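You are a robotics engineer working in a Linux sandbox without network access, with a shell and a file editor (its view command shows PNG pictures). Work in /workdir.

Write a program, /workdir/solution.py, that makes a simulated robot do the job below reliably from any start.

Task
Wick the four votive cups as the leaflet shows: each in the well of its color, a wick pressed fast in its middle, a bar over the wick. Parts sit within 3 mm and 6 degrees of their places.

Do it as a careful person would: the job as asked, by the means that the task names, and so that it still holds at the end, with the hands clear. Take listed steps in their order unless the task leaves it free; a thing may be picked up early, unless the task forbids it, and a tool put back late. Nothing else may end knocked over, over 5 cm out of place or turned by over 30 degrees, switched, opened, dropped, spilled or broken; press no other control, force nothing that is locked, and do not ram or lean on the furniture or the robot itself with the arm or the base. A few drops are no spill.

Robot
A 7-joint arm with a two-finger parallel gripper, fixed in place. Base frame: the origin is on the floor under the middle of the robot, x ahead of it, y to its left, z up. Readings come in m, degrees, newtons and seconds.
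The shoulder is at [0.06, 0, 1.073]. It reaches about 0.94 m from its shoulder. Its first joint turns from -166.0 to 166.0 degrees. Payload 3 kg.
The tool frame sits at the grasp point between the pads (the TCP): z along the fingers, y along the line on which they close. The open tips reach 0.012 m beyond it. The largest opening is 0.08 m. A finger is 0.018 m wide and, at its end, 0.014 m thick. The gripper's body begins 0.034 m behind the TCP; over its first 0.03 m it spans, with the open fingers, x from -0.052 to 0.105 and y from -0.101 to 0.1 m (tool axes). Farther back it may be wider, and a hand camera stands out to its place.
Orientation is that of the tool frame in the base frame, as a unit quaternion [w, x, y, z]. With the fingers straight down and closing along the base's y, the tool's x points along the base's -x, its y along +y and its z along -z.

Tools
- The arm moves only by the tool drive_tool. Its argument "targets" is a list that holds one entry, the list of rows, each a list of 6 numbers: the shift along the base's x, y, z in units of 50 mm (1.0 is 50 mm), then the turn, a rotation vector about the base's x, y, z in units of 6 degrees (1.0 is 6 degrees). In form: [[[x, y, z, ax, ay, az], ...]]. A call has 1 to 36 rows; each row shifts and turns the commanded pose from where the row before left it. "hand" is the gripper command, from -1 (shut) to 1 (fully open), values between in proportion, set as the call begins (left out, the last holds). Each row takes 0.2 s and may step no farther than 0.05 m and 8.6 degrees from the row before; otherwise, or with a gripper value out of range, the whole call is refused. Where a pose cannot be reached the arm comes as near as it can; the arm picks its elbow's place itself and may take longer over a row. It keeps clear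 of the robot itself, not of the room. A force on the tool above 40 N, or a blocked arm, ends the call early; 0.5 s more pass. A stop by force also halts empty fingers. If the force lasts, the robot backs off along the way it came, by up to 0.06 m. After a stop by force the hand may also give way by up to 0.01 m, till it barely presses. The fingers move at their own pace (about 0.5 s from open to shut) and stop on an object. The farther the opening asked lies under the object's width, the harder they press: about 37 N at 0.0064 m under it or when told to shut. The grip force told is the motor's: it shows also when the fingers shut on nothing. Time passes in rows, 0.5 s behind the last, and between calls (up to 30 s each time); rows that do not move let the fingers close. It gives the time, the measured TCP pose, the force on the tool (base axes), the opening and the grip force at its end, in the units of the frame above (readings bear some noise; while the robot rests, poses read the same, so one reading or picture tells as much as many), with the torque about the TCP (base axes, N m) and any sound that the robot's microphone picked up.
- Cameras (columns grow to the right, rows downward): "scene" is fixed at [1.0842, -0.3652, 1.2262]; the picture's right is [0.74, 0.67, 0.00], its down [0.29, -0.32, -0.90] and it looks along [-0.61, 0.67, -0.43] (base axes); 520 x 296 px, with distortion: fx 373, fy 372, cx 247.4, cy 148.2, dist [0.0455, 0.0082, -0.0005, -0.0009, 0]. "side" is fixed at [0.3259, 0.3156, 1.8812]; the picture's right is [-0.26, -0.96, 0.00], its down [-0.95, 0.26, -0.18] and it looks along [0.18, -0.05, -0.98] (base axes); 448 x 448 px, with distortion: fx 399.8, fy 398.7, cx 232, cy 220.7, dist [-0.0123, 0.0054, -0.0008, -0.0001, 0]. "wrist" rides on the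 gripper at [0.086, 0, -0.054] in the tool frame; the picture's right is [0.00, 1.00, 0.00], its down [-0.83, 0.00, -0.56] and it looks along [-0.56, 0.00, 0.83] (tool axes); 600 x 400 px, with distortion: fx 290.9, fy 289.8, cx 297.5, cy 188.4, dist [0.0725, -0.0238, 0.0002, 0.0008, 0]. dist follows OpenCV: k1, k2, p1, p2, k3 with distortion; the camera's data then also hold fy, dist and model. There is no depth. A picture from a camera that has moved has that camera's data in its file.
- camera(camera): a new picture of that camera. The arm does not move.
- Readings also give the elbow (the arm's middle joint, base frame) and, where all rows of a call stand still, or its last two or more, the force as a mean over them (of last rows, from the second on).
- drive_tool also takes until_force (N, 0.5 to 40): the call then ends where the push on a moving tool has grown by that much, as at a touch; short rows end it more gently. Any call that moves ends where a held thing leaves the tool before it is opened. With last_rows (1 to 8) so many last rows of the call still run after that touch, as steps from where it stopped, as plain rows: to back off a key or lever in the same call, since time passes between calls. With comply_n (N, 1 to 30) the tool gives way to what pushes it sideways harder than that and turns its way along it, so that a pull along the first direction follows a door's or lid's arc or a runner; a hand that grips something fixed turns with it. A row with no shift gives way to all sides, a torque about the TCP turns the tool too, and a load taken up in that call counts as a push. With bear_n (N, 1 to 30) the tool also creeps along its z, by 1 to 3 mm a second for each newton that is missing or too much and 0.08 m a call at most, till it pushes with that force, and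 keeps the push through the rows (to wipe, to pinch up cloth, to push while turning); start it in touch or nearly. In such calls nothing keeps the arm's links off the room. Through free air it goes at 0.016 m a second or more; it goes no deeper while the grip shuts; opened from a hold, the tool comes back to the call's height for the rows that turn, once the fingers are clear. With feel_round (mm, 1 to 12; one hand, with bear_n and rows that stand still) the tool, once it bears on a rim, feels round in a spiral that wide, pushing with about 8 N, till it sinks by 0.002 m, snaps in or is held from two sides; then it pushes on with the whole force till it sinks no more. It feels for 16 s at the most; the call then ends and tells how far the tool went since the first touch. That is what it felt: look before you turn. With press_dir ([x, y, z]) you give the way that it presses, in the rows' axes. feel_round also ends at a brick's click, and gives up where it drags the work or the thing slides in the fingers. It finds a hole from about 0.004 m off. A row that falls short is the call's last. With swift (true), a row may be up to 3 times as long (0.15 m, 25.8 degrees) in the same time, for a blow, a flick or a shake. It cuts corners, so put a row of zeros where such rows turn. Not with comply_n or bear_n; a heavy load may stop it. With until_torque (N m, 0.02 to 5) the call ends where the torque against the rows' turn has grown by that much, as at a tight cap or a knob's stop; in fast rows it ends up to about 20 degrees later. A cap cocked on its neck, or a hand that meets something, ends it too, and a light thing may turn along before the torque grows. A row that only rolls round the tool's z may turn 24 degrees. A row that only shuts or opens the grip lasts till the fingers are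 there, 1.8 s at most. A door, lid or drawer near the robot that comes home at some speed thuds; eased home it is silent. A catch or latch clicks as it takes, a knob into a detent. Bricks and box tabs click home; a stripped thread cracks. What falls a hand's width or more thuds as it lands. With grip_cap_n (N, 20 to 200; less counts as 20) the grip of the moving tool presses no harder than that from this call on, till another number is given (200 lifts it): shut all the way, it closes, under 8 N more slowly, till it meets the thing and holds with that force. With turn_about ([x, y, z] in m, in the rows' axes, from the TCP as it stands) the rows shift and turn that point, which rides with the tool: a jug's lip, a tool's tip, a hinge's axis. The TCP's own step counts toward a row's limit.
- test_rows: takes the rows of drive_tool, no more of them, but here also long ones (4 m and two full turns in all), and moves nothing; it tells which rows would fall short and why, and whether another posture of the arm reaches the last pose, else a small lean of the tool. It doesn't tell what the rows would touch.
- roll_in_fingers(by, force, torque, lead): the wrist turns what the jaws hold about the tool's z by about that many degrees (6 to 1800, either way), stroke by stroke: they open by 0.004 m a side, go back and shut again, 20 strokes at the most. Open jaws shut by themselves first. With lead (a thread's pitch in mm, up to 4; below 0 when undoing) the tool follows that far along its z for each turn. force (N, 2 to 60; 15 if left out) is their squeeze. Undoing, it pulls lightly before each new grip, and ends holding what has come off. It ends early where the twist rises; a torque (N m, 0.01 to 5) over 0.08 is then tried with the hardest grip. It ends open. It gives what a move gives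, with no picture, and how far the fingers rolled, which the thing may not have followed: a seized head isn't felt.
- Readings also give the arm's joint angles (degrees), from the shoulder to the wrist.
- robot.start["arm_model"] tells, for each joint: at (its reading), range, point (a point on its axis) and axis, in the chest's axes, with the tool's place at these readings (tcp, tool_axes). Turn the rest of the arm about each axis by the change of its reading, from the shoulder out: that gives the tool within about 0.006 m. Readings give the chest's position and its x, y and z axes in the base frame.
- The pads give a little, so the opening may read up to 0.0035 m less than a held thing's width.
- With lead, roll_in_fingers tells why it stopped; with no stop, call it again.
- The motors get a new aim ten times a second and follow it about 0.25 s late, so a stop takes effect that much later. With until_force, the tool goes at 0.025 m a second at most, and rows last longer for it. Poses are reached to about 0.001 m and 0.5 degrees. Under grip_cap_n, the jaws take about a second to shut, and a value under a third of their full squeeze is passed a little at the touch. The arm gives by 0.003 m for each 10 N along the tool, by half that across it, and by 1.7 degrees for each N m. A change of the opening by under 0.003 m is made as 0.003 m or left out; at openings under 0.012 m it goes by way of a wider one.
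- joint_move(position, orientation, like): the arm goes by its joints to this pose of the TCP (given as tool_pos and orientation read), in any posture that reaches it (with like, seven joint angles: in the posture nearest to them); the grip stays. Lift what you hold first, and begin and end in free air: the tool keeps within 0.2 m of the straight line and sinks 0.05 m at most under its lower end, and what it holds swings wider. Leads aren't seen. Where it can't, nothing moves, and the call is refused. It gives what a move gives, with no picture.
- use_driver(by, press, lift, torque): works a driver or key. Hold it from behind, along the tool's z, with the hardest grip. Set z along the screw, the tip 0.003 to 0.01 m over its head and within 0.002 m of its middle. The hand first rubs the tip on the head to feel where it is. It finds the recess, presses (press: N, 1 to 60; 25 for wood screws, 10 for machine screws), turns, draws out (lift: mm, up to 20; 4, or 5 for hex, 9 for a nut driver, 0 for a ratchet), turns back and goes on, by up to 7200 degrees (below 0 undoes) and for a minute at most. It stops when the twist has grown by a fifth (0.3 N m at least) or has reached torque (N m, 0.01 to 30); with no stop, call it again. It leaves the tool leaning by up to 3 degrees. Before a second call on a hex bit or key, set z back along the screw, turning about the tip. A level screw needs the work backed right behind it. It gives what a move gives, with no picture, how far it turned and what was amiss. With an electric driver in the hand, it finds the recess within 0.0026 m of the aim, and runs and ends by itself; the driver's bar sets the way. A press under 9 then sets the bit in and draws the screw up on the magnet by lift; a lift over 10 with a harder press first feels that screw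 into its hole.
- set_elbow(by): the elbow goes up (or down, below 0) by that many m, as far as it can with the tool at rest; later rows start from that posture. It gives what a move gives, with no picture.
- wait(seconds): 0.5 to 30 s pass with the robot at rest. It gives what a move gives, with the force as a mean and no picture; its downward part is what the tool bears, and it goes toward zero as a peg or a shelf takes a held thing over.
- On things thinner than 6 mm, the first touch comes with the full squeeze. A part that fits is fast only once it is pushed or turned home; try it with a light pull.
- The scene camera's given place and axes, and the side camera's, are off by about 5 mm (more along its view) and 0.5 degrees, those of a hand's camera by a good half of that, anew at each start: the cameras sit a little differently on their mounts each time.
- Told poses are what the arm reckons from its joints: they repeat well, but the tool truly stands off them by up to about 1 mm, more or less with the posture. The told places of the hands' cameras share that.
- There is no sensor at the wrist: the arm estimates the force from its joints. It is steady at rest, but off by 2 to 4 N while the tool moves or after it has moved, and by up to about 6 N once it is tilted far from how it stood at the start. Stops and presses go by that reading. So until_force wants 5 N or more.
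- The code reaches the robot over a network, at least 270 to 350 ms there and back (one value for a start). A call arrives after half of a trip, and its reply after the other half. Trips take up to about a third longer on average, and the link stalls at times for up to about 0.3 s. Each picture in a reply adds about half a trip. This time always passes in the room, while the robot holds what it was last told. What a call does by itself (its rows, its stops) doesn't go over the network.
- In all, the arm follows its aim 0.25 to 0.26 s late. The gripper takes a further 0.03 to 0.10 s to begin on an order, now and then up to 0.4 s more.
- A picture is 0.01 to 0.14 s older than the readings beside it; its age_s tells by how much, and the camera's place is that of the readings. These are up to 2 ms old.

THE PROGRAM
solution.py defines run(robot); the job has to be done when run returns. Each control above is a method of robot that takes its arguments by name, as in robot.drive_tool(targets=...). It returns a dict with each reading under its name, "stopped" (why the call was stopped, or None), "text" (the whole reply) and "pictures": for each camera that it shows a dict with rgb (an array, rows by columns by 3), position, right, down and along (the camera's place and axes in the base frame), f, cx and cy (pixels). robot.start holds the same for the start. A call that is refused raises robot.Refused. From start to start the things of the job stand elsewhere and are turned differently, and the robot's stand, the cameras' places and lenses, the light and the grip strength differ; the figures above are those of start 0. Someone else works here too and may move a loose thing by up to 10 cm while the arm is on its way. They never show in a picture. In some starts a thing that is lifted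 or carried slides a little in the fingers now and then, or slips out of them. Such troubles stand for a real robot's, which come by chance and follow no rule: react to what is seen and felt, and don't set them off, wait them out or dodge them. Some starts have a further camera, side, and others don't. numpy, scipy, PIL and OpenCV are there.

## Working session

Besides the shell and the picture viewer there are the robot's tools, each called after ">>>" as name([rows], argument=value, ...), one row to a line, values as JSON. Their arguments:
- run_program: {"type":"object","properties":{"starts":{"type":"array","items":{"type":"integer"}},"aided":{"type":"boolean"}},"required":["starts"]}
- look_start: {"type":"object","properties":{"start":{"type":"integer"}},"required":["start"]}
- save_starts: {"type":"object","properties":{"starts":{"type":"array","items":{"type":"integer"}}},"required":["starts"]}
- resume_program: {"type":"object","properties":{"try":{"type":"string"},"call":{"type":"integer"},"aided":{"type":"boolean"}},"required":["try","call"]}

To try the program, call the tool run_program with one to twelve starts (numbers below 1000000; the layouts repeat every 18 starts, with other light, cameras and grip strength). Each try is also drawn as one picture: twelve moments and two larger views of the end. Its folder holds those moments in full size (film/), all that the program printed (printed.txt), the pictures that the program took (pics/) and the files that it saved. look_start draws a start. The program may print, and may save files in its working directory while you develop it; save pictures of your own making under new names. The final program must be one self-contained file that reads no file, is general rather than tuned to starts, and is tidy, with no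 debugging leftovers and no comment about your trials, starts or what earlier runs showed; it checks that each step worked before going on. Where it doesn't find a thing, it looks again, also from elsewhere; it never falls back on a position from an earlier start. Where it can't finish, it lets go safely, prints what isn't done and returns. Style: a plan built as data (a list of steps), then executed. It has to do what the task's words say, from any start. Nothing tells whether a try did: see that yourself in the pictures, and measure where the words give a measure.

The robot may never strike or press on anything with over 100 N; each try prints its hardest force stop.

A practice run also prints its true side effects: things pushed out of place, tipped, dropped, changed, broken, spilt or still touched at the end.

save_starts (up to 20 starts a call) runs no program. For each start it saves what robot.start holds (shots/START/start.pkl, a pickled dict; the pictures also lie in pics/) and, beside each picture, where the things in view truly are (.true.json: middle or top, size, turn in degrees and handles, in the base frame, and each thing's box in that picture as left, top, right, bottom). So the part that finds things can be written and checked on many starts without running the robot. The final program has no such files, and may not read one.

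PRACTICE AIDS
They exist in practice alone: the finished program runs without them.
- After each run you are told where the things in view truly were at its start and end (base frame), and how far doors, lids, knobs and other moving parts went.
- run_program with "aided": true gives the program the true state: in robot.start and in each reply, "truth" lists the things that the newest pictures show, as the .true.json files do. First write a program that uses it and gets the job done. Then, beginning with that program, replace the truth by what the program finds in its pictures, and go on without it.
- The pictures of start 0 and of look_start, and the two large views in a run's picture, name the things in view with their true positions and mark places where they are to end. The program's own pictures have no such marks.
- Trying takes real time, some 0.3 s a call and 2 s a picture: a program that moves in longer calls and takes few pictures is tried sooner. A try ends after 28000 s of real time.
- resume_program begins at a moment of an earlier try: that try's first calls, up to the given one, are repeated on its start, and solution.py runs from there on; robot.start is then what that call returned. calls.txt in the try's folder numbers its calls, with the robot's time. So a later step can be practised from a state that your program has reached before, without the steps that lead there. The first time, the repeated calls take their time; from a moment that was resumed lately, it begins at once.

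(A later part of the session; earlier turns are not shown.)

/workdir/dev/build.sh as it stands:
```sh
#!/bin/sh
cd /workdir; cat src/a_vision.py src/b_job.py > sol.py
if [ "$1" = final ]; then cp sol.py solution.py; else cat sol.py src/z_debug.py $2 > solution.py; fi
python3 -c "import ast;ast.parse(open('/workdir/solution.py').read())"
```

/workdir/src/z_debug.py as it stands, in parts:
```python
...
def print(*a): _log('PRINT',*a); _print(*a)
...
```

>>> run_program(starts=[330,331,332,333,334,335,336,337,338,339,340,341])

```text
start 330: the program ran to its end; ended at 795 s after 500 calls; force stops 0; side effects: none; picture: runs/063_start330/film.png
truly, at the start (base frame, m): pouring plate middle [0.263, 0.59, 0.75], turned 83.0 degrees; white votive cup middle [-0.205, 0.556, 0.766], turned -34.0 degrees; votive wick middle [0.433, 0.571, 0.777], turned -24.0 degrees; centering bar middle [0.119, 0.645, 0.747], turned -75.0 degrees; green votive cup middle [-0.121, 0.665, 0.766], turned -124.0 degrees; votive wick middle [0.381, 0.567, 0.777], turned -9.0 degrees; centering bar middle [0.437, 0.503, 0.747], turned 90.0 degrees; blue votive cup middle [-0.089, 0.494, 0.766], turned 103.0 degrees; votive wick middle [0.401, 0.728, 0.777], turned -13.0 degrees; centering bar middle [0.439, 0.629, 0.747], turned 12.0 degrees; red votive cup middle [0.007, 0.52, 0.766], turned -14.0 degrees; votive wick middle [0.453, 0.674, 0.777], turned 20.0 degrees; centering bar middle [0.55, 0.481, 0.747], turned 44.0 degrees
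truly, at the end (base frame, m): pouring plate middle [0.263, 0.59, 0.75], turned 83.0 degrees; white votive cup middle [0.236, 0.464, 0.778], turned -161.0 degrees; votive wick middle [0.247, 0.548, 0.796], turned -67.0 degrees; centering bar middle [0.266, 0.719, 0.806], turned -7.0 degrees; green votive cup middle [0.246, 0.548, 0.778], turned 119.0 degrees; votive wick middle [0.257, 0.634, 0.795], turned -66.0 degrees; centering bar middle [0.246, 0.548, 0.806], turned -8.0 degrees; blue votive cup middle [0.257, 0.634, 0.778], turned -55.0 degrees; votive wick middle [0.266, 0.719, 0.796], turned 113.0 degrees; centering bar middle [0.256, 0.634, 0.806], turned -7.0 degrees; red votive cup middle [0.267, 0.719, 0.778], turned 59.0 degrees; votive wick middle [0.236, 0.464, 0.796], turned -68.0 degrees; centering bar middle [0.236, 0.464, 0.806], turned -7.0 degrees
truly, parts that move: blue mailer right inner wall turns from 90 (shut) to 0 (open) degrees: 0 at the start, 0 to 0 on the way, 0 at the end; blue mailer right lid wing turns from 90 (shut) to 0 (open) degrees: 0 at the start, 0 to 0 on the way, 0 at the end
All four cups are wicked.

start 331: the program ran to its end; ended at 804 s after 472 calls; force stops 0; side effects: none; picture: runs/063_start331/film.png
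truly, at the start (base frame, m): pouring plate middle [0.511, 0.427, 0.75], turned -45.0 degrees; white votive cup middle [0.393, 0.386, 0.766], turned -175.0 degrees; votive wick middle [0.703, 0.414, 0.777], turned -35.0 degrees; centering bar middle [0.681, 0.462, 0.747], turned -117.0 degrees; green votive cup middle [0.547, 0.564, 0.766], turned -4.0 degrees; votive wick middle [0.697, 0.285, 0.777], turned -52.0 degrees; centering bar middle [0.635, 0.204, 0.747], turned -75.0 degrees; blue votive cup middle [0.434, 0.716, 0.766], turned -163.0 degrees; votive wick middle [0.721, 0.335, 0.777], turned -59.0 degrees; centering bar middle [0.658, 0.088, 0.747], turned -101.0 degrees; red votive cup middle [0.164, 0.624, 0.766], turned 100.0 degrees; votive wick middle [0.707, 0.222, 0.777], turned -13.0 degrees; centering bar middle [0.756, 0.136, 0.747], turned 46.0 degrees
truly, at the end (base frame, m): pouring plate middle [0.51, 0.425, 0.75], turned -45.0 degrees; white votive cup middle [0.426, 0.524, 0.778], turned -176.0 degrees; votive wick middle [0.426, 0.524, 0.795], turned -14.0 degrees; centering bar middle [0.611, 0.344, 0.806], turned -135.0 degrees; green votive cup middle [0.488, 0.464, 0.778], turned -179.0 degrees; votive wick middle [0.611, 0.344, 0.796], turned -15.0 degrees; centering bar middle [0.549, 0.404, 0.806], turned -135.0 degrees; blue votive cup middle [0.549, 0.404, 0.778], turned -177.0 degrees; votive wick middle [0.488, 0.464, 0.795], turned -15.0 degrees; centering bar middle [0.489, 0.464, 0.806], turned -135.0 degrees; red votive cup middle [0.61, 0.344, 0.778], turned 65.0 degrees; votive wick middle [0.549, 0.404, 0.795], turned -15.0 degrees; centering bar middle [0.426, 0.525, 0.806], turned 46.0 degrees
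truly, parts that move: blue mailer right inner wall turns from 90 (shut) to 0 (open) degrees: 0 at the start, 0 to 0 on the way, 0 at the end
All four cups are wicked.

start 332: the program ran to its end; ended at 915 s after 548 calls; force stops 0; side effects: none; picture: runs/063_start332/film.png
truly, at the start (base frame, m): pouring plate middle [0.069, 0.605, 0.75], turned 32.0 degrees; white votive cup middle [-0.237, 0.749, 0.766], turned 44.0 degrees; votive wick middle [0.255, 0.78, 0.777], turned -15.0 degrees; centering bar middle [0.282, 0.592, 0.747], turned 106.0 degrees; green votive cup middle [-0.187, 0.563, 0.766], turned -122.0 degrees; votive wick middle [0.311, 0.759, 0.777], turned -25.0 degrees; centering bar middle [0.319, 0.481, 0.747], turned 119.0 degrees; blue votive cup middle [-0.305, 0.489, 0.766], turned 6.0 degrees; votive wick middle [0.388, 0.803, 0.777], turned -4.0 degrees; centering bar middle [0.366, 0.565, 0.747], turned -38.0 degrees; red votive cup middle [-0.272, 0.654, 0.766], turned 6.0 degrees; votive wick middle [0.365, 0.706, 0.777], turned -20.0 degrees; centering bar middle [0.463, 0.595, 0.747], turned -104.0 degrees
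truly, at the end (base frame, m): pouring plate middle [0.069, 0.605, 0.75], turned 32.0 degrees; white votive cup middle [-0.047, 0.547, 0.778], turned 49.0 degrees; votive wick middle [0.099, 0.637, 0.795], turned 2.0 degrees; centering bar middle [0.173, 0.682, 0.806], turned 122.0 degrees; green votive cup middle [0.026, 0.592, 0.778], turned -90.0 degrees; votive wick middle [0.026, 0.592, 0.796], turned 61.0 degrees; centering bar middle [0.026, 0.592, 0.806], turned 122.0 degrees; blue votive cup middle [0.099, 0.637, 0.778], turned -2.0 degrees; votive wick middle [0.173, 0.682, 0.795], turned 62.0 degrees; centering bar middle [0.099, 0.636, 0.806], turned -58.0 degrees; red votive cup middle [0.172, 0.682, 0.778], turned 7.0 degrees; votive wick middle [-0.046, 0.547, 0.795], turned 2.0 degrees; centering bar middle [-0.046, 0.548, 0.806], turned -58.0 degrees
truly, parts that move: blue mailer right inner wall turns from 90 (shut) to 0 (open) degrees: 0 at the start, 0 to 0 on the way, 0 at the end
All four cups are wicked.

start 333: the program ran to its end; ended at 790 s after 479 calls; force stops 0; side effects: none; picture: runs/063_start333/film.png
truly, at the start (base frame, m): pouring plate middle [0.341, 0.551, 0.75], turned -161.0 degrees; white votive cup middle [0.154, 0.75, 0.766], turned -28.0 degrees; votive wick middle [0.504, 0.486, 0.777], turned -151.0 degrees; centering bar middle [0.376, 0.355, 0.747], turned 65.0 degrees; green votive cup middle [0.094, 0.622, 0.766], turned 23.0 degrees; votive wick middle [0.515, 0.337, 0.777], turned -25.0 degrees; centering bar middle [0.435, 0.27, 0.747], turned 16.0 degrees; blue votive cup middle [0.034, 0.758, 0.766], turned 179.0 degrees; votive wick middle [0.572, 0.466, 0.777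], turned -63.0 degrees; centering bar middle [0.635, 0.51, 0.747], turned -13.0 degrees; red votive cup middle [0.289, 0.768, 0.766], turned -89.0 degrees; votive wick middle [0.545, 0.304, 0.777], turned 144.0 degrees; centering bar middle [0.5, 0.245, 0.747], turned -162.0 degrees
truly, at the end (base frame, m): pouring plate middle [0.341, 0.551, 0.75], turned -161.0 degrees; white votive cup middle [0.467, 0.583, 0.778], turned 2.0 degrees; votive wick middle [0.385, 0.555, 0.796], turned -130.0 degrees; centering bar middle [0.467, 0.584, 0.806], turned 110.0 degrees; green votive cup middle [0.385, 0.555, 0.778], turned 118.0 degrees; votive wick middle [0.222, 0.498, 0.795], turned 49.0 degrees; centering bar middle [0.304, 0.526, 0.806], turned 110.0 degrees; blue votive cup middle [0.304, 0.526, 0.778], turned -162.0 degrees; votive wick middle [0.466, 0.584, 0.795], turned -10.0 degrees; centering bar middle [0.386, 0.555, 0.806], turned 110.0 degrees; red votive cup middle [0.223, 0.498, 0.778], turned -42.0 degrees; votive wick middle [0.304, 0.526, 0.796], turned -70.0 degrees; centering bar middle [0.223, 0.498, 0.806], turned -71.0 degrees
truly, parts that move: blue mailer right inner wall turns from 90 (shut) to 0 (open) degrees: 0 at the start, 0 to 0 on the way, 0 at the end
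green cup: the cup slipped out of the fingers
All four cups are wicked.

start 334: the program ran to its end; ended at 827 s after 547 calls; force stops 0; side effects: none; picture: runs/063_start334/film.png
truly, at the start (base frame, m): pouring plate middle [0.378, 0.42, 0.75], turned -124.0 degrees; white votive cup middle [0.3, 0.601, 0.766], turned -44.0 degrees; votive wick middle [0.499, 0.205, 0.777], turned 46.0 degrees; centering bar middle [0.595, 0.359, 0.747], turned 33.0 degrees; green votive cup middle [0.2, 0.558, 0.766], turned -153.0 degrees; votive wick middle [0.579, 0.263, 0.777], turned -54.0 degrees; centering bar middle [0.65, 0.314, 0.747], turned 119.0 degrees; blue votive cup middle [0.199, 0.716, 0.766], turned 154.0 degrees; votive wick middle [0.709, 0.206, 0.777], turned -15.0 degrees; centering bar middle [0.603, 0.178, 0.747], turned -58.0 degrees; red votive cup middle [0.442, 0.266, 0.766], turned -133.0 degrees; votive wick middle [0.769, 0.123, 0.777], turned -105.0 degrees; centering bar middle [0.564, 0.029, 0.747], turned -166.0 degrees
truly, at the end (base frame, m): pouring plate middle [0.378, 0.42, 0.75], turned -124.0 degrees; white votive cup middle [0.46, 0.52, 0.778], turned -148.0 degrees; votive wick middle [0.46, 0.521, 0.795], turned -34.0 degrees; centering bar middle [0.317, 0.306, 0.806], turned -34.0 degrees; green votive cup middle [0.412, 0.45, 0.778], turned 93.0 degrees; votive wick middle [0.412, 0.45, 0.795], turned -94.0 degrees; centering bar middle [0.363, 0.378, 0.806], turned -34.0 degrees; blue votive cup middle [0.364, 0.378, 0.778], turned 41.0 degrees; votive wick middle [0.317, 0.305, 0.796], turned -94.0 degrees; centering bar middle [0.412, 0.45, 0.806], turned -34.0 degrees; red votive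 cup middle [0.317, 0.306, 0.778], turned -107.0 degrees; votive wick middle [0.363, 0.378, 0.795], turned -154.0 degrees; centering bar middle [0.46, 0.521, 0.806], turned 146.0 degrees; leaflet middle [0.609, 0.673, 0.873], turned -42.0 degrees
truly, parts that move: blue mailer right inner wall turns from 90 (shut) to 0 (open) degrees: 0 at the start, 0 to 0 on the way, 0 at the end
All four cups are wicked.

start 335: the program ran to its end; ended at 742 s after 499 calls; force stops 0; side effects: none; picture: runs/063_start335/film.png
truly, at the start (base frame, m): pouring plate middle [0.128, 0.572, 0.75], turned -6.0 degrees; white votive cup middle [-0.07, 0.416, 0.766], turned -59.0 degrees; votive wick middle [0.335, 0.539, 0.777], turned 8.0 degrees; centering bar middle [0.312, 0.434, 0.747], turned -142.0 degrees; green votive cup middle [-0.122, 0.599, 0.766], turned -139.0 degrees; votive wick middle [0.413, 0.54, 0.777], turned -149.0 degrees; centering bar middle [0.369, 0.45, 0.747], turned 90.0 degrees; blue votive cup middle [-0.252, 0.621, 0.766], turned 95.0 degrees; votive wick middle [0.385, 0.703, 0.777], turned 5.0 degrees; centering bar middle [0.475, 0.659, 0.747], turned -62.0 degrees; red votive cup middle [0.131, 0.432, 0.766], turned -148.0 degrees; votive wick middle [0.394, 0.629, 0.777], turned 15.0 degrees; centering bar middle [0.476, 0.377, 0.747], turned 91.0 degrees; leaflet middle [0.125, 0.81, 0.873], turned 8.0 degrees
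truly, at the end (base frame, m): pouring plate middle [0.128, 0.572, 0.75], turned -6.0 degrees; white votive cup middle [0.001, 0.596, 0.778], turned -85.0 degrees; votive wick middle [0.258, 0.571, 0.796], turned 84.0 degrees; centering bar middle [0.173, 0.58, 0.806], turned -96.0 degrees; green votive cup middle [0.087, 0.588, 0.778], turned -85.0 degrees; votive wick middle [0.087, 0.588, 0.796], turned -96.0 degrees; centering bar middle [0.257, 0.571, 0.806], turned 84.0 degrees; blue votive cup middle [0.173, 0.579, 0.778], turned 60.0 degrees; votive wick middle [0.173, 0.58, 0.795], turned 24.0 degrees; centering bar middle [0.087, 0.589, 0.806], turned -96.0 degrees; red votive cup middle [0.257, 0.57, 0.778], turned -155.0 degrees; votive wick middle [0.001, 0.596, 0.796], turned 24.0 degrees; centering bar middle [0.001, 0.596, 0.806], turned 84.0 degrees; leaflet middle [0.125, 0.81, 0.873], turned 8.0 degrees
truly, parts that move: blue mailer right inner wall turns from 90 (shut) to 0 (open) degrees: 0 at the start, 0 to 0 on the way, 0 at the end
All four cups are wicked.

start 336: the program ran to its end; ended at 689 s after 434 calls; force stops 0; side effects: none; picture: runs/063_start336/film.png
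truly, at the start (base frame, m): pouring plate middle [0.016, 0.619, 0.75], turned -79.0 degrees; white votive cup middle [-0.274, 0.671, 0.766], turned 142.0 degrees; votive wick middle [0.156, 0.679, 0.777], turned 160.0 degrees; centering bar middle [0.273, 0.581, 0.747], turned -15.0 degrees; green votive cup middle [-0.153, 0.484, 0.766], turned 32.0 degrees; votive wick middle [0.261, 0.635, 0.777], turned 6.0 degrees; centering bar middle [0.251, 0.496, 0.747], turned 56.0 degrees; blue votive cup middle [-0.309, 0.47, 0.766], turned -48.0 degrees; votive wick middle [0.317, 0.661, 0.777], turned 14.0 degrees; centering bar middle [0.345, 0.546, 0.747], turned 102.0 degrees; red votive cup middle [-0.169, 0.577, 0.766], turned -145.0 degrees; votive wick middle [0.362, 0.657, 0.777], turned -164.0 degrees; centering bar middle [0.438, 0.592, 0.747], turned 46.0 degrees
truly, at the end (base frame, m): pouring plate middle [0.016, 0.619, 0.75], turned -79.0 degrees; white votive cup middle [0.004, 0.748, 0.778], turned 33.0 degrees; votive wick middle [0.005, 0.748, 0.795], turned 71.0 degrees; centering bar middle [0.036, 0.578, 0.806], turned 11.0 degrees; green votive cup middle [0.02, 0.664, 0.778], turned -67.0 degrees; votive wick middle [0.021, 0.663, 0.795], turned -49.0 degrees; centering bar middle [0.021, 0.663, 0.806], turned 11.0 degrees; blue votive cup middle [0.036, 0.578, 0.778], turned -167.0 degrees; votive wick middle [0.053, 0.495, 0.795], turned -49.0 degrees; centering bar middle [0.054, 0.495, 0.806], turned 11.0 degrees; red votive cup middle [0.053, 0.495, 0.778], turned 116.0 degrees; votive wick middle [0.035, 0.578, 0.795], turned -171.0 degrees; centering bar middle [0.005, 0.748, 0.806], turned 11.0 degrees
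truly, parts that move: blue mailer right inner wall turns from 90 (shut) to 0 (open) degrees: 0 at the start, 0 to 0 on the way, 0 at the end
All four cups are wicked.

start 337: the program ran to its end; ended at 874 s after 533 calls; force stops 0; side effects: none; picture: runs/063_start337/film.png
truly, at the start (base frame, m): pouring plate middle [0.431, 0.484, 0.75], turned 46.0 degrees; white votive cup middle [0.168, 0.582, 0.766], turned -126.0 degrees; votive wick middle [0.69, 0.404, 0.777], turned 168.0 degrees; centering bar middle [0.506, 0.363, 0.747], turned 65.0 degrees; green votive cup middle [0.248, 0.5, 0.766], turned -122.0 degrees; votive wick middle [0.739, 0.222, 0.777], turned -13.0 degrees; centering bar middle [0.743, 0.372, 0.747], turned -162.0 degrees; blue votive cup middle [0.381, 0.763, 0.766], turned 67.0 degrees; votive wick middle [0.631, 0.27, 0.777], turned -73.0 degrees; centering bar middle [0.625, 0.121, 0.747], turned 78.0 degrees; red votive cup middle [0.286, 0.645, 0.766], turned -47.0 degrees; votive wick middle [0.722, 0.114, 0.777], turned -175.0 degrees; centering bar middle [0.773, 0.152, 0.747], turned 175.0 degrees
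truly, at the end (base frame, m): pouring plate middle [0.431, 0.484, 0.75], turned 46.0 degrees; white votive cup middle [0.332, 0.4, 0.778], turned -71.0 degrees; votive wick middle [0.393, 0.461, 0.796], turned -104.0 degrees; centering bar middle [0.512, 0.585, 0.806], turned 136.0 degrees; green votive cup middle [0.393, 0.462, 0.778], turned 34.0 degrees; votive wick middle [0.512, 0.585, 0.796], turned 75.0 degrees; centering bar middle [0.393, 0.462, 0.806], turned -44.0 degrees; blue votive cup middle [0.453, 0.523, 0.778], turned -135.0 degrees; votive wick middle [0.331, 0.401, 0.795], turned 16.0 degrees; centering bar middle [0.453, 0.523, 0.806], turned 133.0 degrees; red votive cup middle [0.512, 0.585, 0.778], turned 18.0 degrees; votive wick middle [0.453, 0.524, 0.795], turned -45.0 degrees; centering bar middle [0.332, 0.4, 0.806], turned -45.0 degrees
truly, parts that move: blue mailer right inner wall turns from 90 (shut) to 0 (open) degrees: 0 at the start, 0 to 0 on the way, 0 at the end
All four cups are wicked.

start 338: the program ran to its end; ended at 919 s after 549 calls; force stops 0; side effects: none; picture: runs/063_start338/film.png
truly, at the start (base frame, m): pouring plate middle [0.314, 0.509, 0.75], turned -94.0 degrees; white votive cup middle [0.055, 0.381, 0.766], turned -141.0 degrees; votive wick middle [0.479, 0.561, 0.777], turned -14.0 degrees; centering bar middle [0.466, 0.478, 0.747], turned -43.0 degrees; green votive cup middle [0.126, 0.502, 0.766], turned -54.0 degrees; votive wick middle [0.518, 0.601, 0.777], turned -11.0 degrees; centering bar middle [0.593, 0.514, 0.747], turned 83.0 degrees; blue votive cup middle [-0.115, 0.622, 0.766], turned 120.0 degrees; votive wick middle [0.607, 0.696, 0.777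], turned -14.0 degrees; centering bar middle [0.548, 0.409, 0.747], turned 85.0 degrees; red votive cup middle [-0.06, 0.371, 0.766], turned -66.0 degrees; votive wick middle [0.718, 0.456, 0.777], turned 4.0 degrees; centering bar middle [0.639, 0.372, 0.747], turned 51.0 degrees
truly, at the end (base frame, m): pouring plate middle [0.314, 0.509, 0.75], turned -94.0 degrees; white votive cup middle [0.336, 0.637, 0.778], turned 124.0 degrees; votive wick middle [0.336, 0.637, 0.796], turned -65.0 degrees; centering bar middle [0.316, 0.38, 0.806], turned 176.0 degrees; green votive cup middle [0.329, 0.551, 0.778], turned 92.0 degrees; votive wick middle [0.329, 0.551, 0.795], turned -65.0 degrees; centering bar middle [0.329, 0.551, 0.806], turned -4.0 degrees; blue votive cup middle [0.323, 0.465, 0.778], turned 6.0 degrees; votive wick middle [0.316, 0.38, 0.795], turned 56.0 degrees; centering bar middle [0.322, 0.465, 0.806], turned -5.0 degrees; red votive cup middle [0.316, 0.379, 0.778], turned 180.0 degrees; votive wick middle [0.323, 0.465, 0.795], turned -65.0 degrees; centering bar middle [0.336, 0.637, 0.806], turned -4.0 degrees
truly, parts that move: blue mailer right inner wall turns from 90 (shut) to 0 (open) degrees: 0 at the start, 0 to 0 on the way, 0 at the end; blue mailer right lid wing turns from 90 (shut) to 0 (open) degrees: 0 at the start, 0 to 0 on the way, 0 at the end
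green cup: the cup slipped out of the fingers
bar on the red cup: the bar slipped out of the fingers
All four cups are wicked.

start 339: the program ran to its end; ended at 916 s after 544 calls; force stops 0; side effects: none; picture: runs/063_start339/film.png
truly, at the start (base frame, m): pouring plate middle [0.232, 0.592, 0.75], turned -4.0 degrees; white votive cup middle [0.231, 0.451, 0.766], turned -153.0 degrees; votive wick middle [0.452, 0.592, 0.777], turned -13.0 degrees; centering bar middle [0.318, 0.74, 0.747], turned 49.0 degrees; green votive cup middle [-0.201, 0.566, 0.766], turned 82.0 degrees; votive wick middle [0.498, 0.616, 0.777], turned 16.0 degrees; centering bar middle [0.518, 0.55, 0.747], turned 121.0 degrees; blue votive cup middle [-0.077, 0.729, 0.766], turned 24.0 degrees; votive wick middle [0.608, 0.652, 0.777], turned -11.0 degrees; centering bar middle [0.539, 0.435, 0.747], turned 88.0 degrees; red votive cup middle [0.117, 0.429, 0.766], turned 116.0 degrees; votive wick middle [0.653, 0.628, 0.777], turned -140.0 degrees; centering bar middle [0.645, 0.472, 0.747], turned 131.0 degrees
truly, at the end (base frame, m): pouring plate middle [0.232, 0.591, 0.75], turned -4.0 degrees; white votive cup middle [0.104, 0.613, 0.778], turned -137.0 degrees; votive wick middle [0.19, 0.606, 0.795], turned 25.0 degrees; centering bar middle [0.361, 0.593, 0.806], turned 87.0 degrees; green votive cup middle [0.19, 0.606, 0.778], turned 57.0 degrees; votive wick middle [0.104, 0.613, 0.796], turned 26.0 degrees; centering bar middle [0.189, 0.606, 0.806], turned 85.0 degrees; blue votive cup middle [0.276, 0.6, 0.778], turned 10.0 degrees; votive wick middle [0.276, 0.6, 0.796], turned 26.0 degrees; centering bar middle [0.104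, 0.613, 0.806], turned 85.0 degrees; red votive cup middle [0.361, 0.593, 0.778], turned 121.0 degrees; votive wick middle [0.361, 0.592, 0.795], turned -95.0 degrees; centering bar middle [0.277, 0.6, 0.806], turned -93.0 degrees
truly, parts that move: blue mailer right inner wall turns from 90 (shut) to 0 (open) degrees: 0 at the start, 0 to 0 on the way, 0 at the end
wick in the red cup: the wick does not sit right in the fingers
All four cups are wicked.

start 340: the program ran to its end; ended at 818 s after 535 calls; force stops 0; side effects: none; picture: runs/063_start340/film.png
truly, at the start (base frame, m): pouring plate middle [0.029, 0.636, 0.75], turned -20.0 degrees; white votive cup middle [-0.184, 0.426, 0.766], turned -134.0 degrees; votive wick middle [0.292, 0.631, 0.777], turned -153.0 degrees; centering bar middle [0.317, 0.711, 0.747], turned 36.0 degrees; green votive cup middle [0.182, 0.433, 0.766], turned -7.0 degrees; votive wick middle [0.336, 0.575, 0.777], turned 2.0 degrees; centering bar middle [0.318, 0.517, 0.747], turned 19.0 degrees; blue votive cup middle [-0.07, 0.46, 0.766], turned 106.0 degrees; votive wick middle [0.438, 0.498, 0.777], turned -75.0 degrees; centering bar middle [0.34, 0.431, 0.747], turned 116.0 degrees; red votive cup middle [-0.336, 0.619, 0.766], turned -125.0 degrees; votive wick middle [0.436, 0.629, 0.777], turned 145.0 degrees; centering bar middle [0.42, 0.429, 0.747], turned 89.0 degrees; leaflet middle [-0.048, 0.86, 0.873], turned 0.0 degrees
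truly, at the end (base frame, m): pouring plate middle [0.029, 0.636, 0.75], turned -20.0 degrees; white votive cup middle [-0.088, 0.691, 0.778], turned 176.0 degrees; votive wick middle [-0.008, 0.661, 0.795], turned -169.0 degrees; centering bar middle [-0.088, 0.691, 0.806], turned 72.0 degrees; green votive cup middle [-0.008, 0.662, 0.778], turned -6.0 degrees; votive wick middle [0.074, 0.632, 0.796], turned 10.0 degrees; centering bar middle [0.155, 0.603, 0.806], turned -109.0 degrees; blue votive cup middle [0.074, 0.632, 0.778], turned 67.0 degrees; votive wick middle [-0.089, 0.69, 0.795], turned -50.0 degrees; centering bar middle [-0.008, 0.662, 0.806], turned 70.0 degrees; red votive cup middle [0.155, 0.603, 0.778], turned -175.0 degrees; votive wick middle [0.155, 0.604, 0.795], turned 130.0 degrees; centering bar middle [0.073, 0.632, 0.806], turned 71.0 degrees; leaflet middle [-0.048, 0.86, 0.873], turned 0.0 degrees
truly, parts that move: blue mailer right inner wall turns from 90 (shut) to 0 (open) degrees: 0 at the start, 0 to 0 on the way, 0 at the end
All four cups are wicked.

start 341: the program ran to its end; ended at 850 s after 556 calls; force stops 0; side effects: none; picture: runs/063_start341/film.png
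truly, at the start (base frame, m): pouring plate middle [0.188, 0.715, 0.75], turned -5.0 degrees; white votive cup middle [0.026, 0.554, 0.766], turned -26.0 degrees; votive wick middle [0.344, 0.6, 0.777], turned 6.0 degrees; centering bar middle [0.325, 0.501, 0.747], turned -173.0 degrees; green votive cup middle [0.166, 0.536, 0.766], turned -82.0 degrees; votive wick middle [0.398, 0.744, 0.777], turned -20.0 degrees; centering bar middle [0.467, 0.583, 0.747], turned 122.0 degrees; blue votive cup middle [-0.067, 0.758, 0.766], turned -103.0 degrees; votive wick middle [0.444, 0.764, 0.777], turned 19.0 degrees; centering bar middle [0.472, 0.478, 0.747], turned 100.0 degrees; red votive cup middle [-0.2, 0.47, 0.766], turned -63.0 degrees; votive wick middle [0.489, 0.735, 0.777], turned -83.0 degrees; centering bar middle [0.533, 0.548, 0.747], turned 87.0 degrees
truly, at the end (base frame, m): pouring plate middle [0.188, 0.715, 0.75], turned -5.0 degrees; white votive cup middle [0.06, 0.737, 0.778], turned -30.0 degrees; votive wick middle [0.06, 0.737, 0.796], turned 25.0 degrees; centering bar middle [0.06, 0.737, 0.806], turned -95.0 degrees; green votive cup middle [0.146, 0.73, 0.778], turned -77.0 degrees; votive wick middle [0.146, 0.73, 0.795], turned 25.0 degrees; centering bar middle [0.233, 0.724, 0.806], turned 85.0 degrees; blue votive cup middle [0.232, 0.723, 0.778], turned -38.0 degrees; votive wick middle [0.317, 0.716, 0.796], turned 25.0 degrees; centering bar middle [0.146, 0.731, 0.806], turned 85.0 degrees; red votive cup middle [0.317, 0.717, 0.778], turned -98.0 degrees; votive wick middle [0.232, 0.723, 0.796], turned -95.0 degrees; centering bar middle [0.317, 0.717, 0.806], turned 85.0 degrees
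truly, parts that move: blue mailer right inner wall turns from 90 (shut) to 0 (open) degrees: 0 at the start, 0 to 0 on the way, 0 at the end
All four cups are wicked.
```

```bash
cd /workdir && ls runs/063_start333 && cat dev/judge.py dev/exp16.py dev/noaskew.py
```

```text
calls.txt
film
film.png
pics
printed.txt
solution.py


# ---- after the job: log the true end state, then tip every cup to see whether its wick is fast
import random
_rnd=random.Random(); _V={}
def _tn(name,p):
    ts=sorted((t for t in _S['truth'] if name in t['name']),key=lambda t:apart(t['centre'],p)); return ts[0] if ts else None
_cr=Arm.creep
def _creep(self,n):
    if n>PULL_HEIGHT and _V.get('quick'): p=self.push; self.drive([(n*0.001*UP,np.zeros(3))],rest=2); r=self.push-p
    else: r=_cr(self,n)
    _V.setdefault('F',[]).append(round(r,1)); return r
Arm.creep=_creep
_pp=Job.press_and_pull
def _pp2(self,c,depth,v):
    _V.update(quick=VARY and _rnd.random()<0.4,F=[]); w0=_tn('wick',self.arm.place); r=_pp(self,c,depth,v); cu=_tn(c,self.arm.place); w=_tn('wick',self.arm.place)
    _log('PULL',_json.dumps(dict(c=c,depth=depth,seen=r,z=cu['foot_top_z'][0],wz=w['foot_top_z'][0],tilt=w0['tilt'],hand=np.round(self.arm.axes[2,:2]*57.3,2).tolist(),op=self.arm.opening,**_V))); return r
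Job.press_and_pull=_pp2; VARY=True
_ci=Job.close_in
def _ci2(self,m,t):
    r=_ci(self,m,t); _log('miss',np.round(m@self.arm.axes*1000,2)[:2],r); return r
Job.close_in=_ci2
_lg=Job.let_go
def _lg2(self,c):
    if self.held.kind=='bar': self.look(); _log('BAR SEATED',c,self.arm.reading['force'])
    _lg(self,c)
Job.let_go=_lg2
def tip(j,a,c):
    j.hover(c,0.885); w=level(j.well(c)); wk=_tn('wick',w); b=_tn('bar',w); cu=_tn('cup',w); end=[cu['name'],cu['centre'],cu['tilt'],wk['centre'],wk['tilt'],b['centre'],b['tilt']]
    a.shift(w+0.85*UP-a.place,0.02,opening=0.072); a.shift(w+0.805*UP-a.place,0.01); a.grip(0); a.shift(0.02*UP,0.005); a.rise(0.95); j.placed[c].clear()
    az=azimuth(j.plate.pose)-75; s=stance_at(around(0.45,az,1.05),az+90); a.follow(j.route(s)+sweep(s,stance_at(s,az+90,-108))); j.look()
    cu=_tn(c,a.place); wk=_tn('wick',a.place); held=a.opening>0.04
    ok=bool(cu and wk and abs(cu['tilt']-wk['tilt'])<2 and abs(np.linalg.norm(np.subtract(cu['centre'],wk['centre']))-0.0175)<0.002)
    r=[c,ok,held,cu and [cu['tilt'],cu['centre']],wk and [wk['tilt'],wk['centre']],end]; a.follow(sweep(a.stance,s),0.08); return r
_J=[]; _ji=Job.__init__
def _init(self,r): _ji(self,r); _J.append(self)
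Job.__init__=_init
_job=_run
def _run(robot):
    _job(robot); j=_J[0]; out=open('trials.txt','w'); _log('JOB END')
    for c in COLOURS:
        if len(j.placed[c])==3:
            try: out.write(_json.dumps(tip(j,j.arm,c))+'\n'); out.flush()
            except Setback as e: print('judge',e); j.break_off()


# ---- bench: log every slide; one bar is let go askew on purpose (needs dev/judge.py before it)
VARY=False; _CAP[0]=1500
_ASKEW=[_rnd.randint(1,4)]; _NB=[0]; _M=[np.zeros(3)]
_ci3=Job.close_in
def _ci4(self,m,t): _M[0]=m; return _ci3(self,m,t)
Job.close_in=_ci4
def _lg3(self,c):
    bar=self.held.kind=='bar'
    if bar:
        _NB[0]+=1; askew=_NB[0] in _ASKEW
        if askew: self.arm.drive([(np.zeros(3),UP*_rnd.choice([-11,11]))])
    _lg(self,c)
    if bar:
        self.look(); b=_tn('bar',self.arm.place)
        _log('SLID',_json.dumps(dict(c=c,inside='askew' if askew else 'again' if _NB[0]-1 in _ASKEW else 'plain',n=_S['n'],miss=np.round(_M[0]@self.arm.axes*1000,2)[:2].tolist(),bar=[b['centre'],b['tilt'],round(float(wrap(b['yaw']-self.plate.pose[3]-90,0,180)),1)],text=[])))
Job.let_go=_lg3

_ASKEW[:]=[-5]
```

View /workdir/runs/063_start338/film.png

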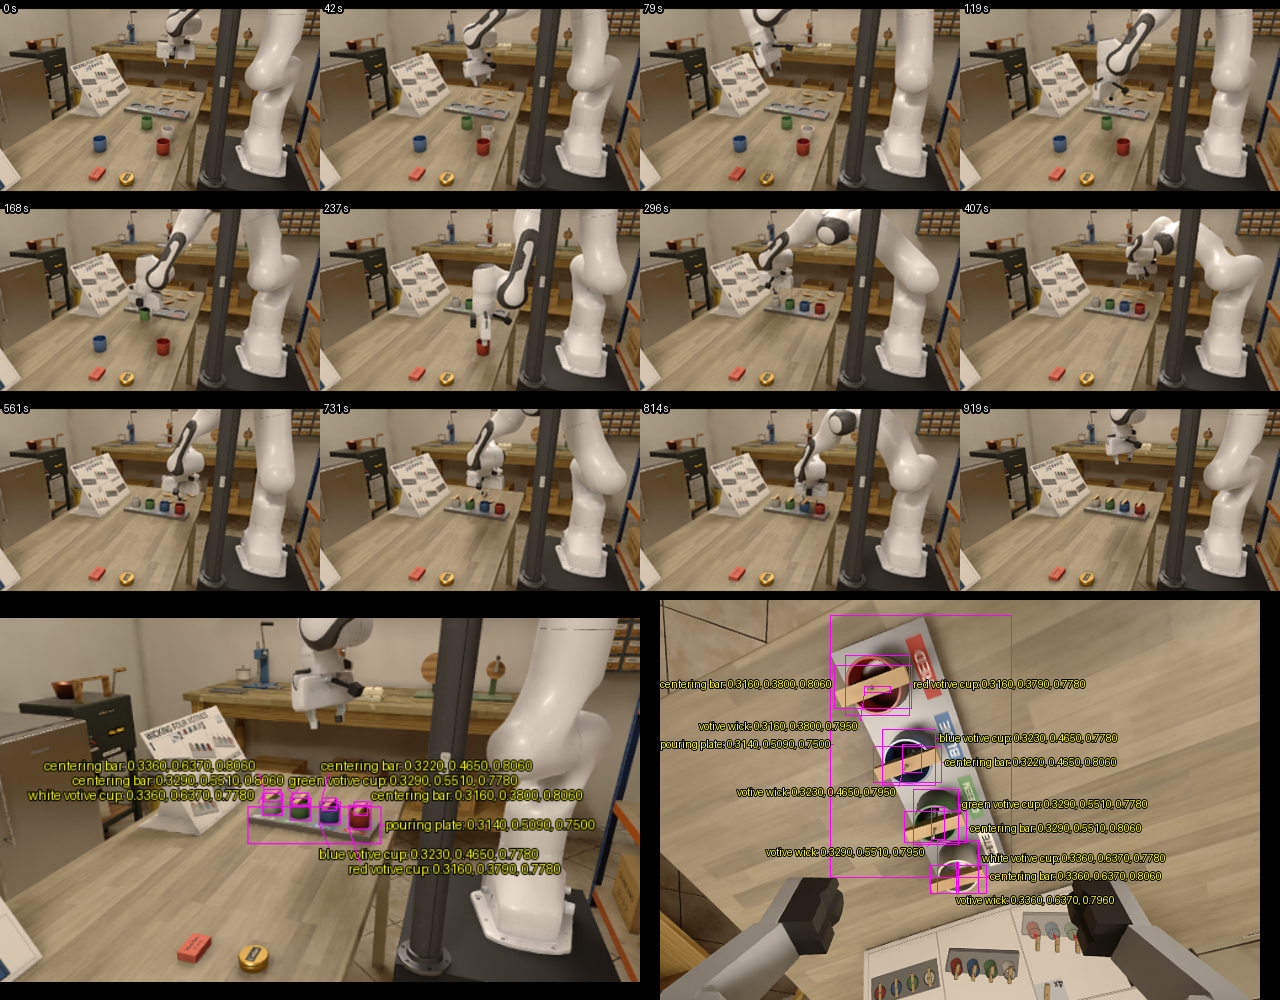

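```bash
cd /workdir && cmp runs/063_start330/solution.py solution.py && cp solution.py dev/final_v14.py
cat > dev/t70.py <<'E'
import numpy as np
# plate (x y yaw) | cups white green blue red (x y) | wicks (x y) | bars (x y yaw), mm; heights were all 778 / 795-796 / 806
D={330:"263 590 83|236 464 246 548 257 634 267 719|247 548 257 634 266 719 236 464|266 719 -7 246 548 -8 256 634 -7 236 464 -7",
331:"510 425 -45|426 524 488 464 549 404 610 344|426 524 611 344 488 464 549 404|611 344 -135 549 404 -135 489 464 -135 426 525 46",
332:"69 605 32|-47 547 26 592 99 637 172 682|99 637 26 592 173 682 -46 547|173 682 122 26 592 122 99 636 -58 -46 548 -58",
333:"341 551 -161|467 583 385 555 304 526 223 498|385 555 222 498 466 584 304 526|467 584 110 304 526 110 386 555 110 223 498 -71",
334:"378 420 -124|460 520 412 450 364 378 317 306|460 521 412 450 317 305 363 378|317 306 -34 363 378 -34 412 450 -34 460 521 146",
335:"128 572 -6|1 596 87 588 173 579 257 570|258 571 87 588 173 580 1 596|173 580 -96 257 571 84 87 589 -96 1 596 84",
336:"16 619 -79|4 748 20 664 36 578 53 495|5 748 21 663 53 495 35 578|36 578 11 21 663 11 54 495 11 5 748 11",
337:"431 484 46|332 400 393 462 453 523 512 585|393 461 512 585 331 401 453 524|512 585 136 393 462 -44 453 523 133 332 400 -45",
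338:"314 509 -94|336 637 329 551 323 465 316 379|336 637 329 551 316 380 323 465|316 380 176 329 551 -4 322 465 -5 336 637 -4",
339:"232 591 -4|104 613 190 606 276 600 361 593|190 606 104 613 276 600 361 592|361 593 87 189 606 85 104 613 85 277 600 -93",
340:"29 636 -20|-88 691 -8 662 74 632 155 603|-8 661 74 632 -89 690 155 604|-88 691 72 155 603 -109 -8 662 70 73 632 71",
341:"188 715 -5|60 737 146 730 232 723 317 717|60 737 146 730 317 716 232 723|60 737 -95 233 724 85 146 731 85 317 717 85"}
for k,s in D.items():
    p,c,w,b=[np.array(x.split(),float) for x in s.split('|')]; c=c.reshape(4,2); w=w.reshape(4,2); b=b.reshape(4,3)
    def wells(a): a=np.radians(a); u=np.array([np.cos(a),np.sin(a)]); v=np.array([-u[1],u[0]]); return p[:2]+np.outer([-129,-43,43,129],u)+12*v
    cup=min(np.linalg.norm(c-wells(p[2]+d),axis=1).max() for d in np.linspace(-.5,.5,21))
    near=lambda q:np.linalg.norm(c[:,None]-q[None,:,:2],axis=2).min(1).max()
    print(k,'cup %.1f wick %.1f bar %.1f mm, bar turn %d deg'%(cup,near(w),near(b),np.abs((b[:,2]-p[2])%180-90).max()))
E
python3 dev/t70.py; sh dev/build.sh x "dev/judge.py dev/exp16.py dev/noaskew.py"
```

```text
330 cup 0.8 wick 1.0 bar 1.0 mm, bar turn 1 deg
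331 cup 1.0 wick 1.0 bar 1.0 mm, bar turn 1 deg
332 cup 1.0 wick 1.0 bar 1.4 mm, bar turn 0 deg
333 cup 1.2 wick 1.4 bar 1.0 mm, bar turn 1 deg
334 cup 0.9 wick 1.0 bar 1.0 mm, bar turn 0 deg
335 cup 1.1 wick 1.4 bar 1.0 mm, bar turn 0 deg
336 cup 1.0 wick 1.4 bar 1.4 mm, bar turn 0 deg
337 cup 0.7 wick 1.4 bar 0.0 mm, bar turn 3 deg
338 cup 0.5 wick 1.0 bar 1.0 mm, bar turn 1 deg
339 cup 0.5 wick 1.0 bar 1.0 mm, bar turn 1 deg
340 cup 0.7 wick 1.4 bar 1.0 mm, bar turn 2 deg
341 cup 0.6 wick 1.0 bar 1.4 mm, bar turn 0 deg
```

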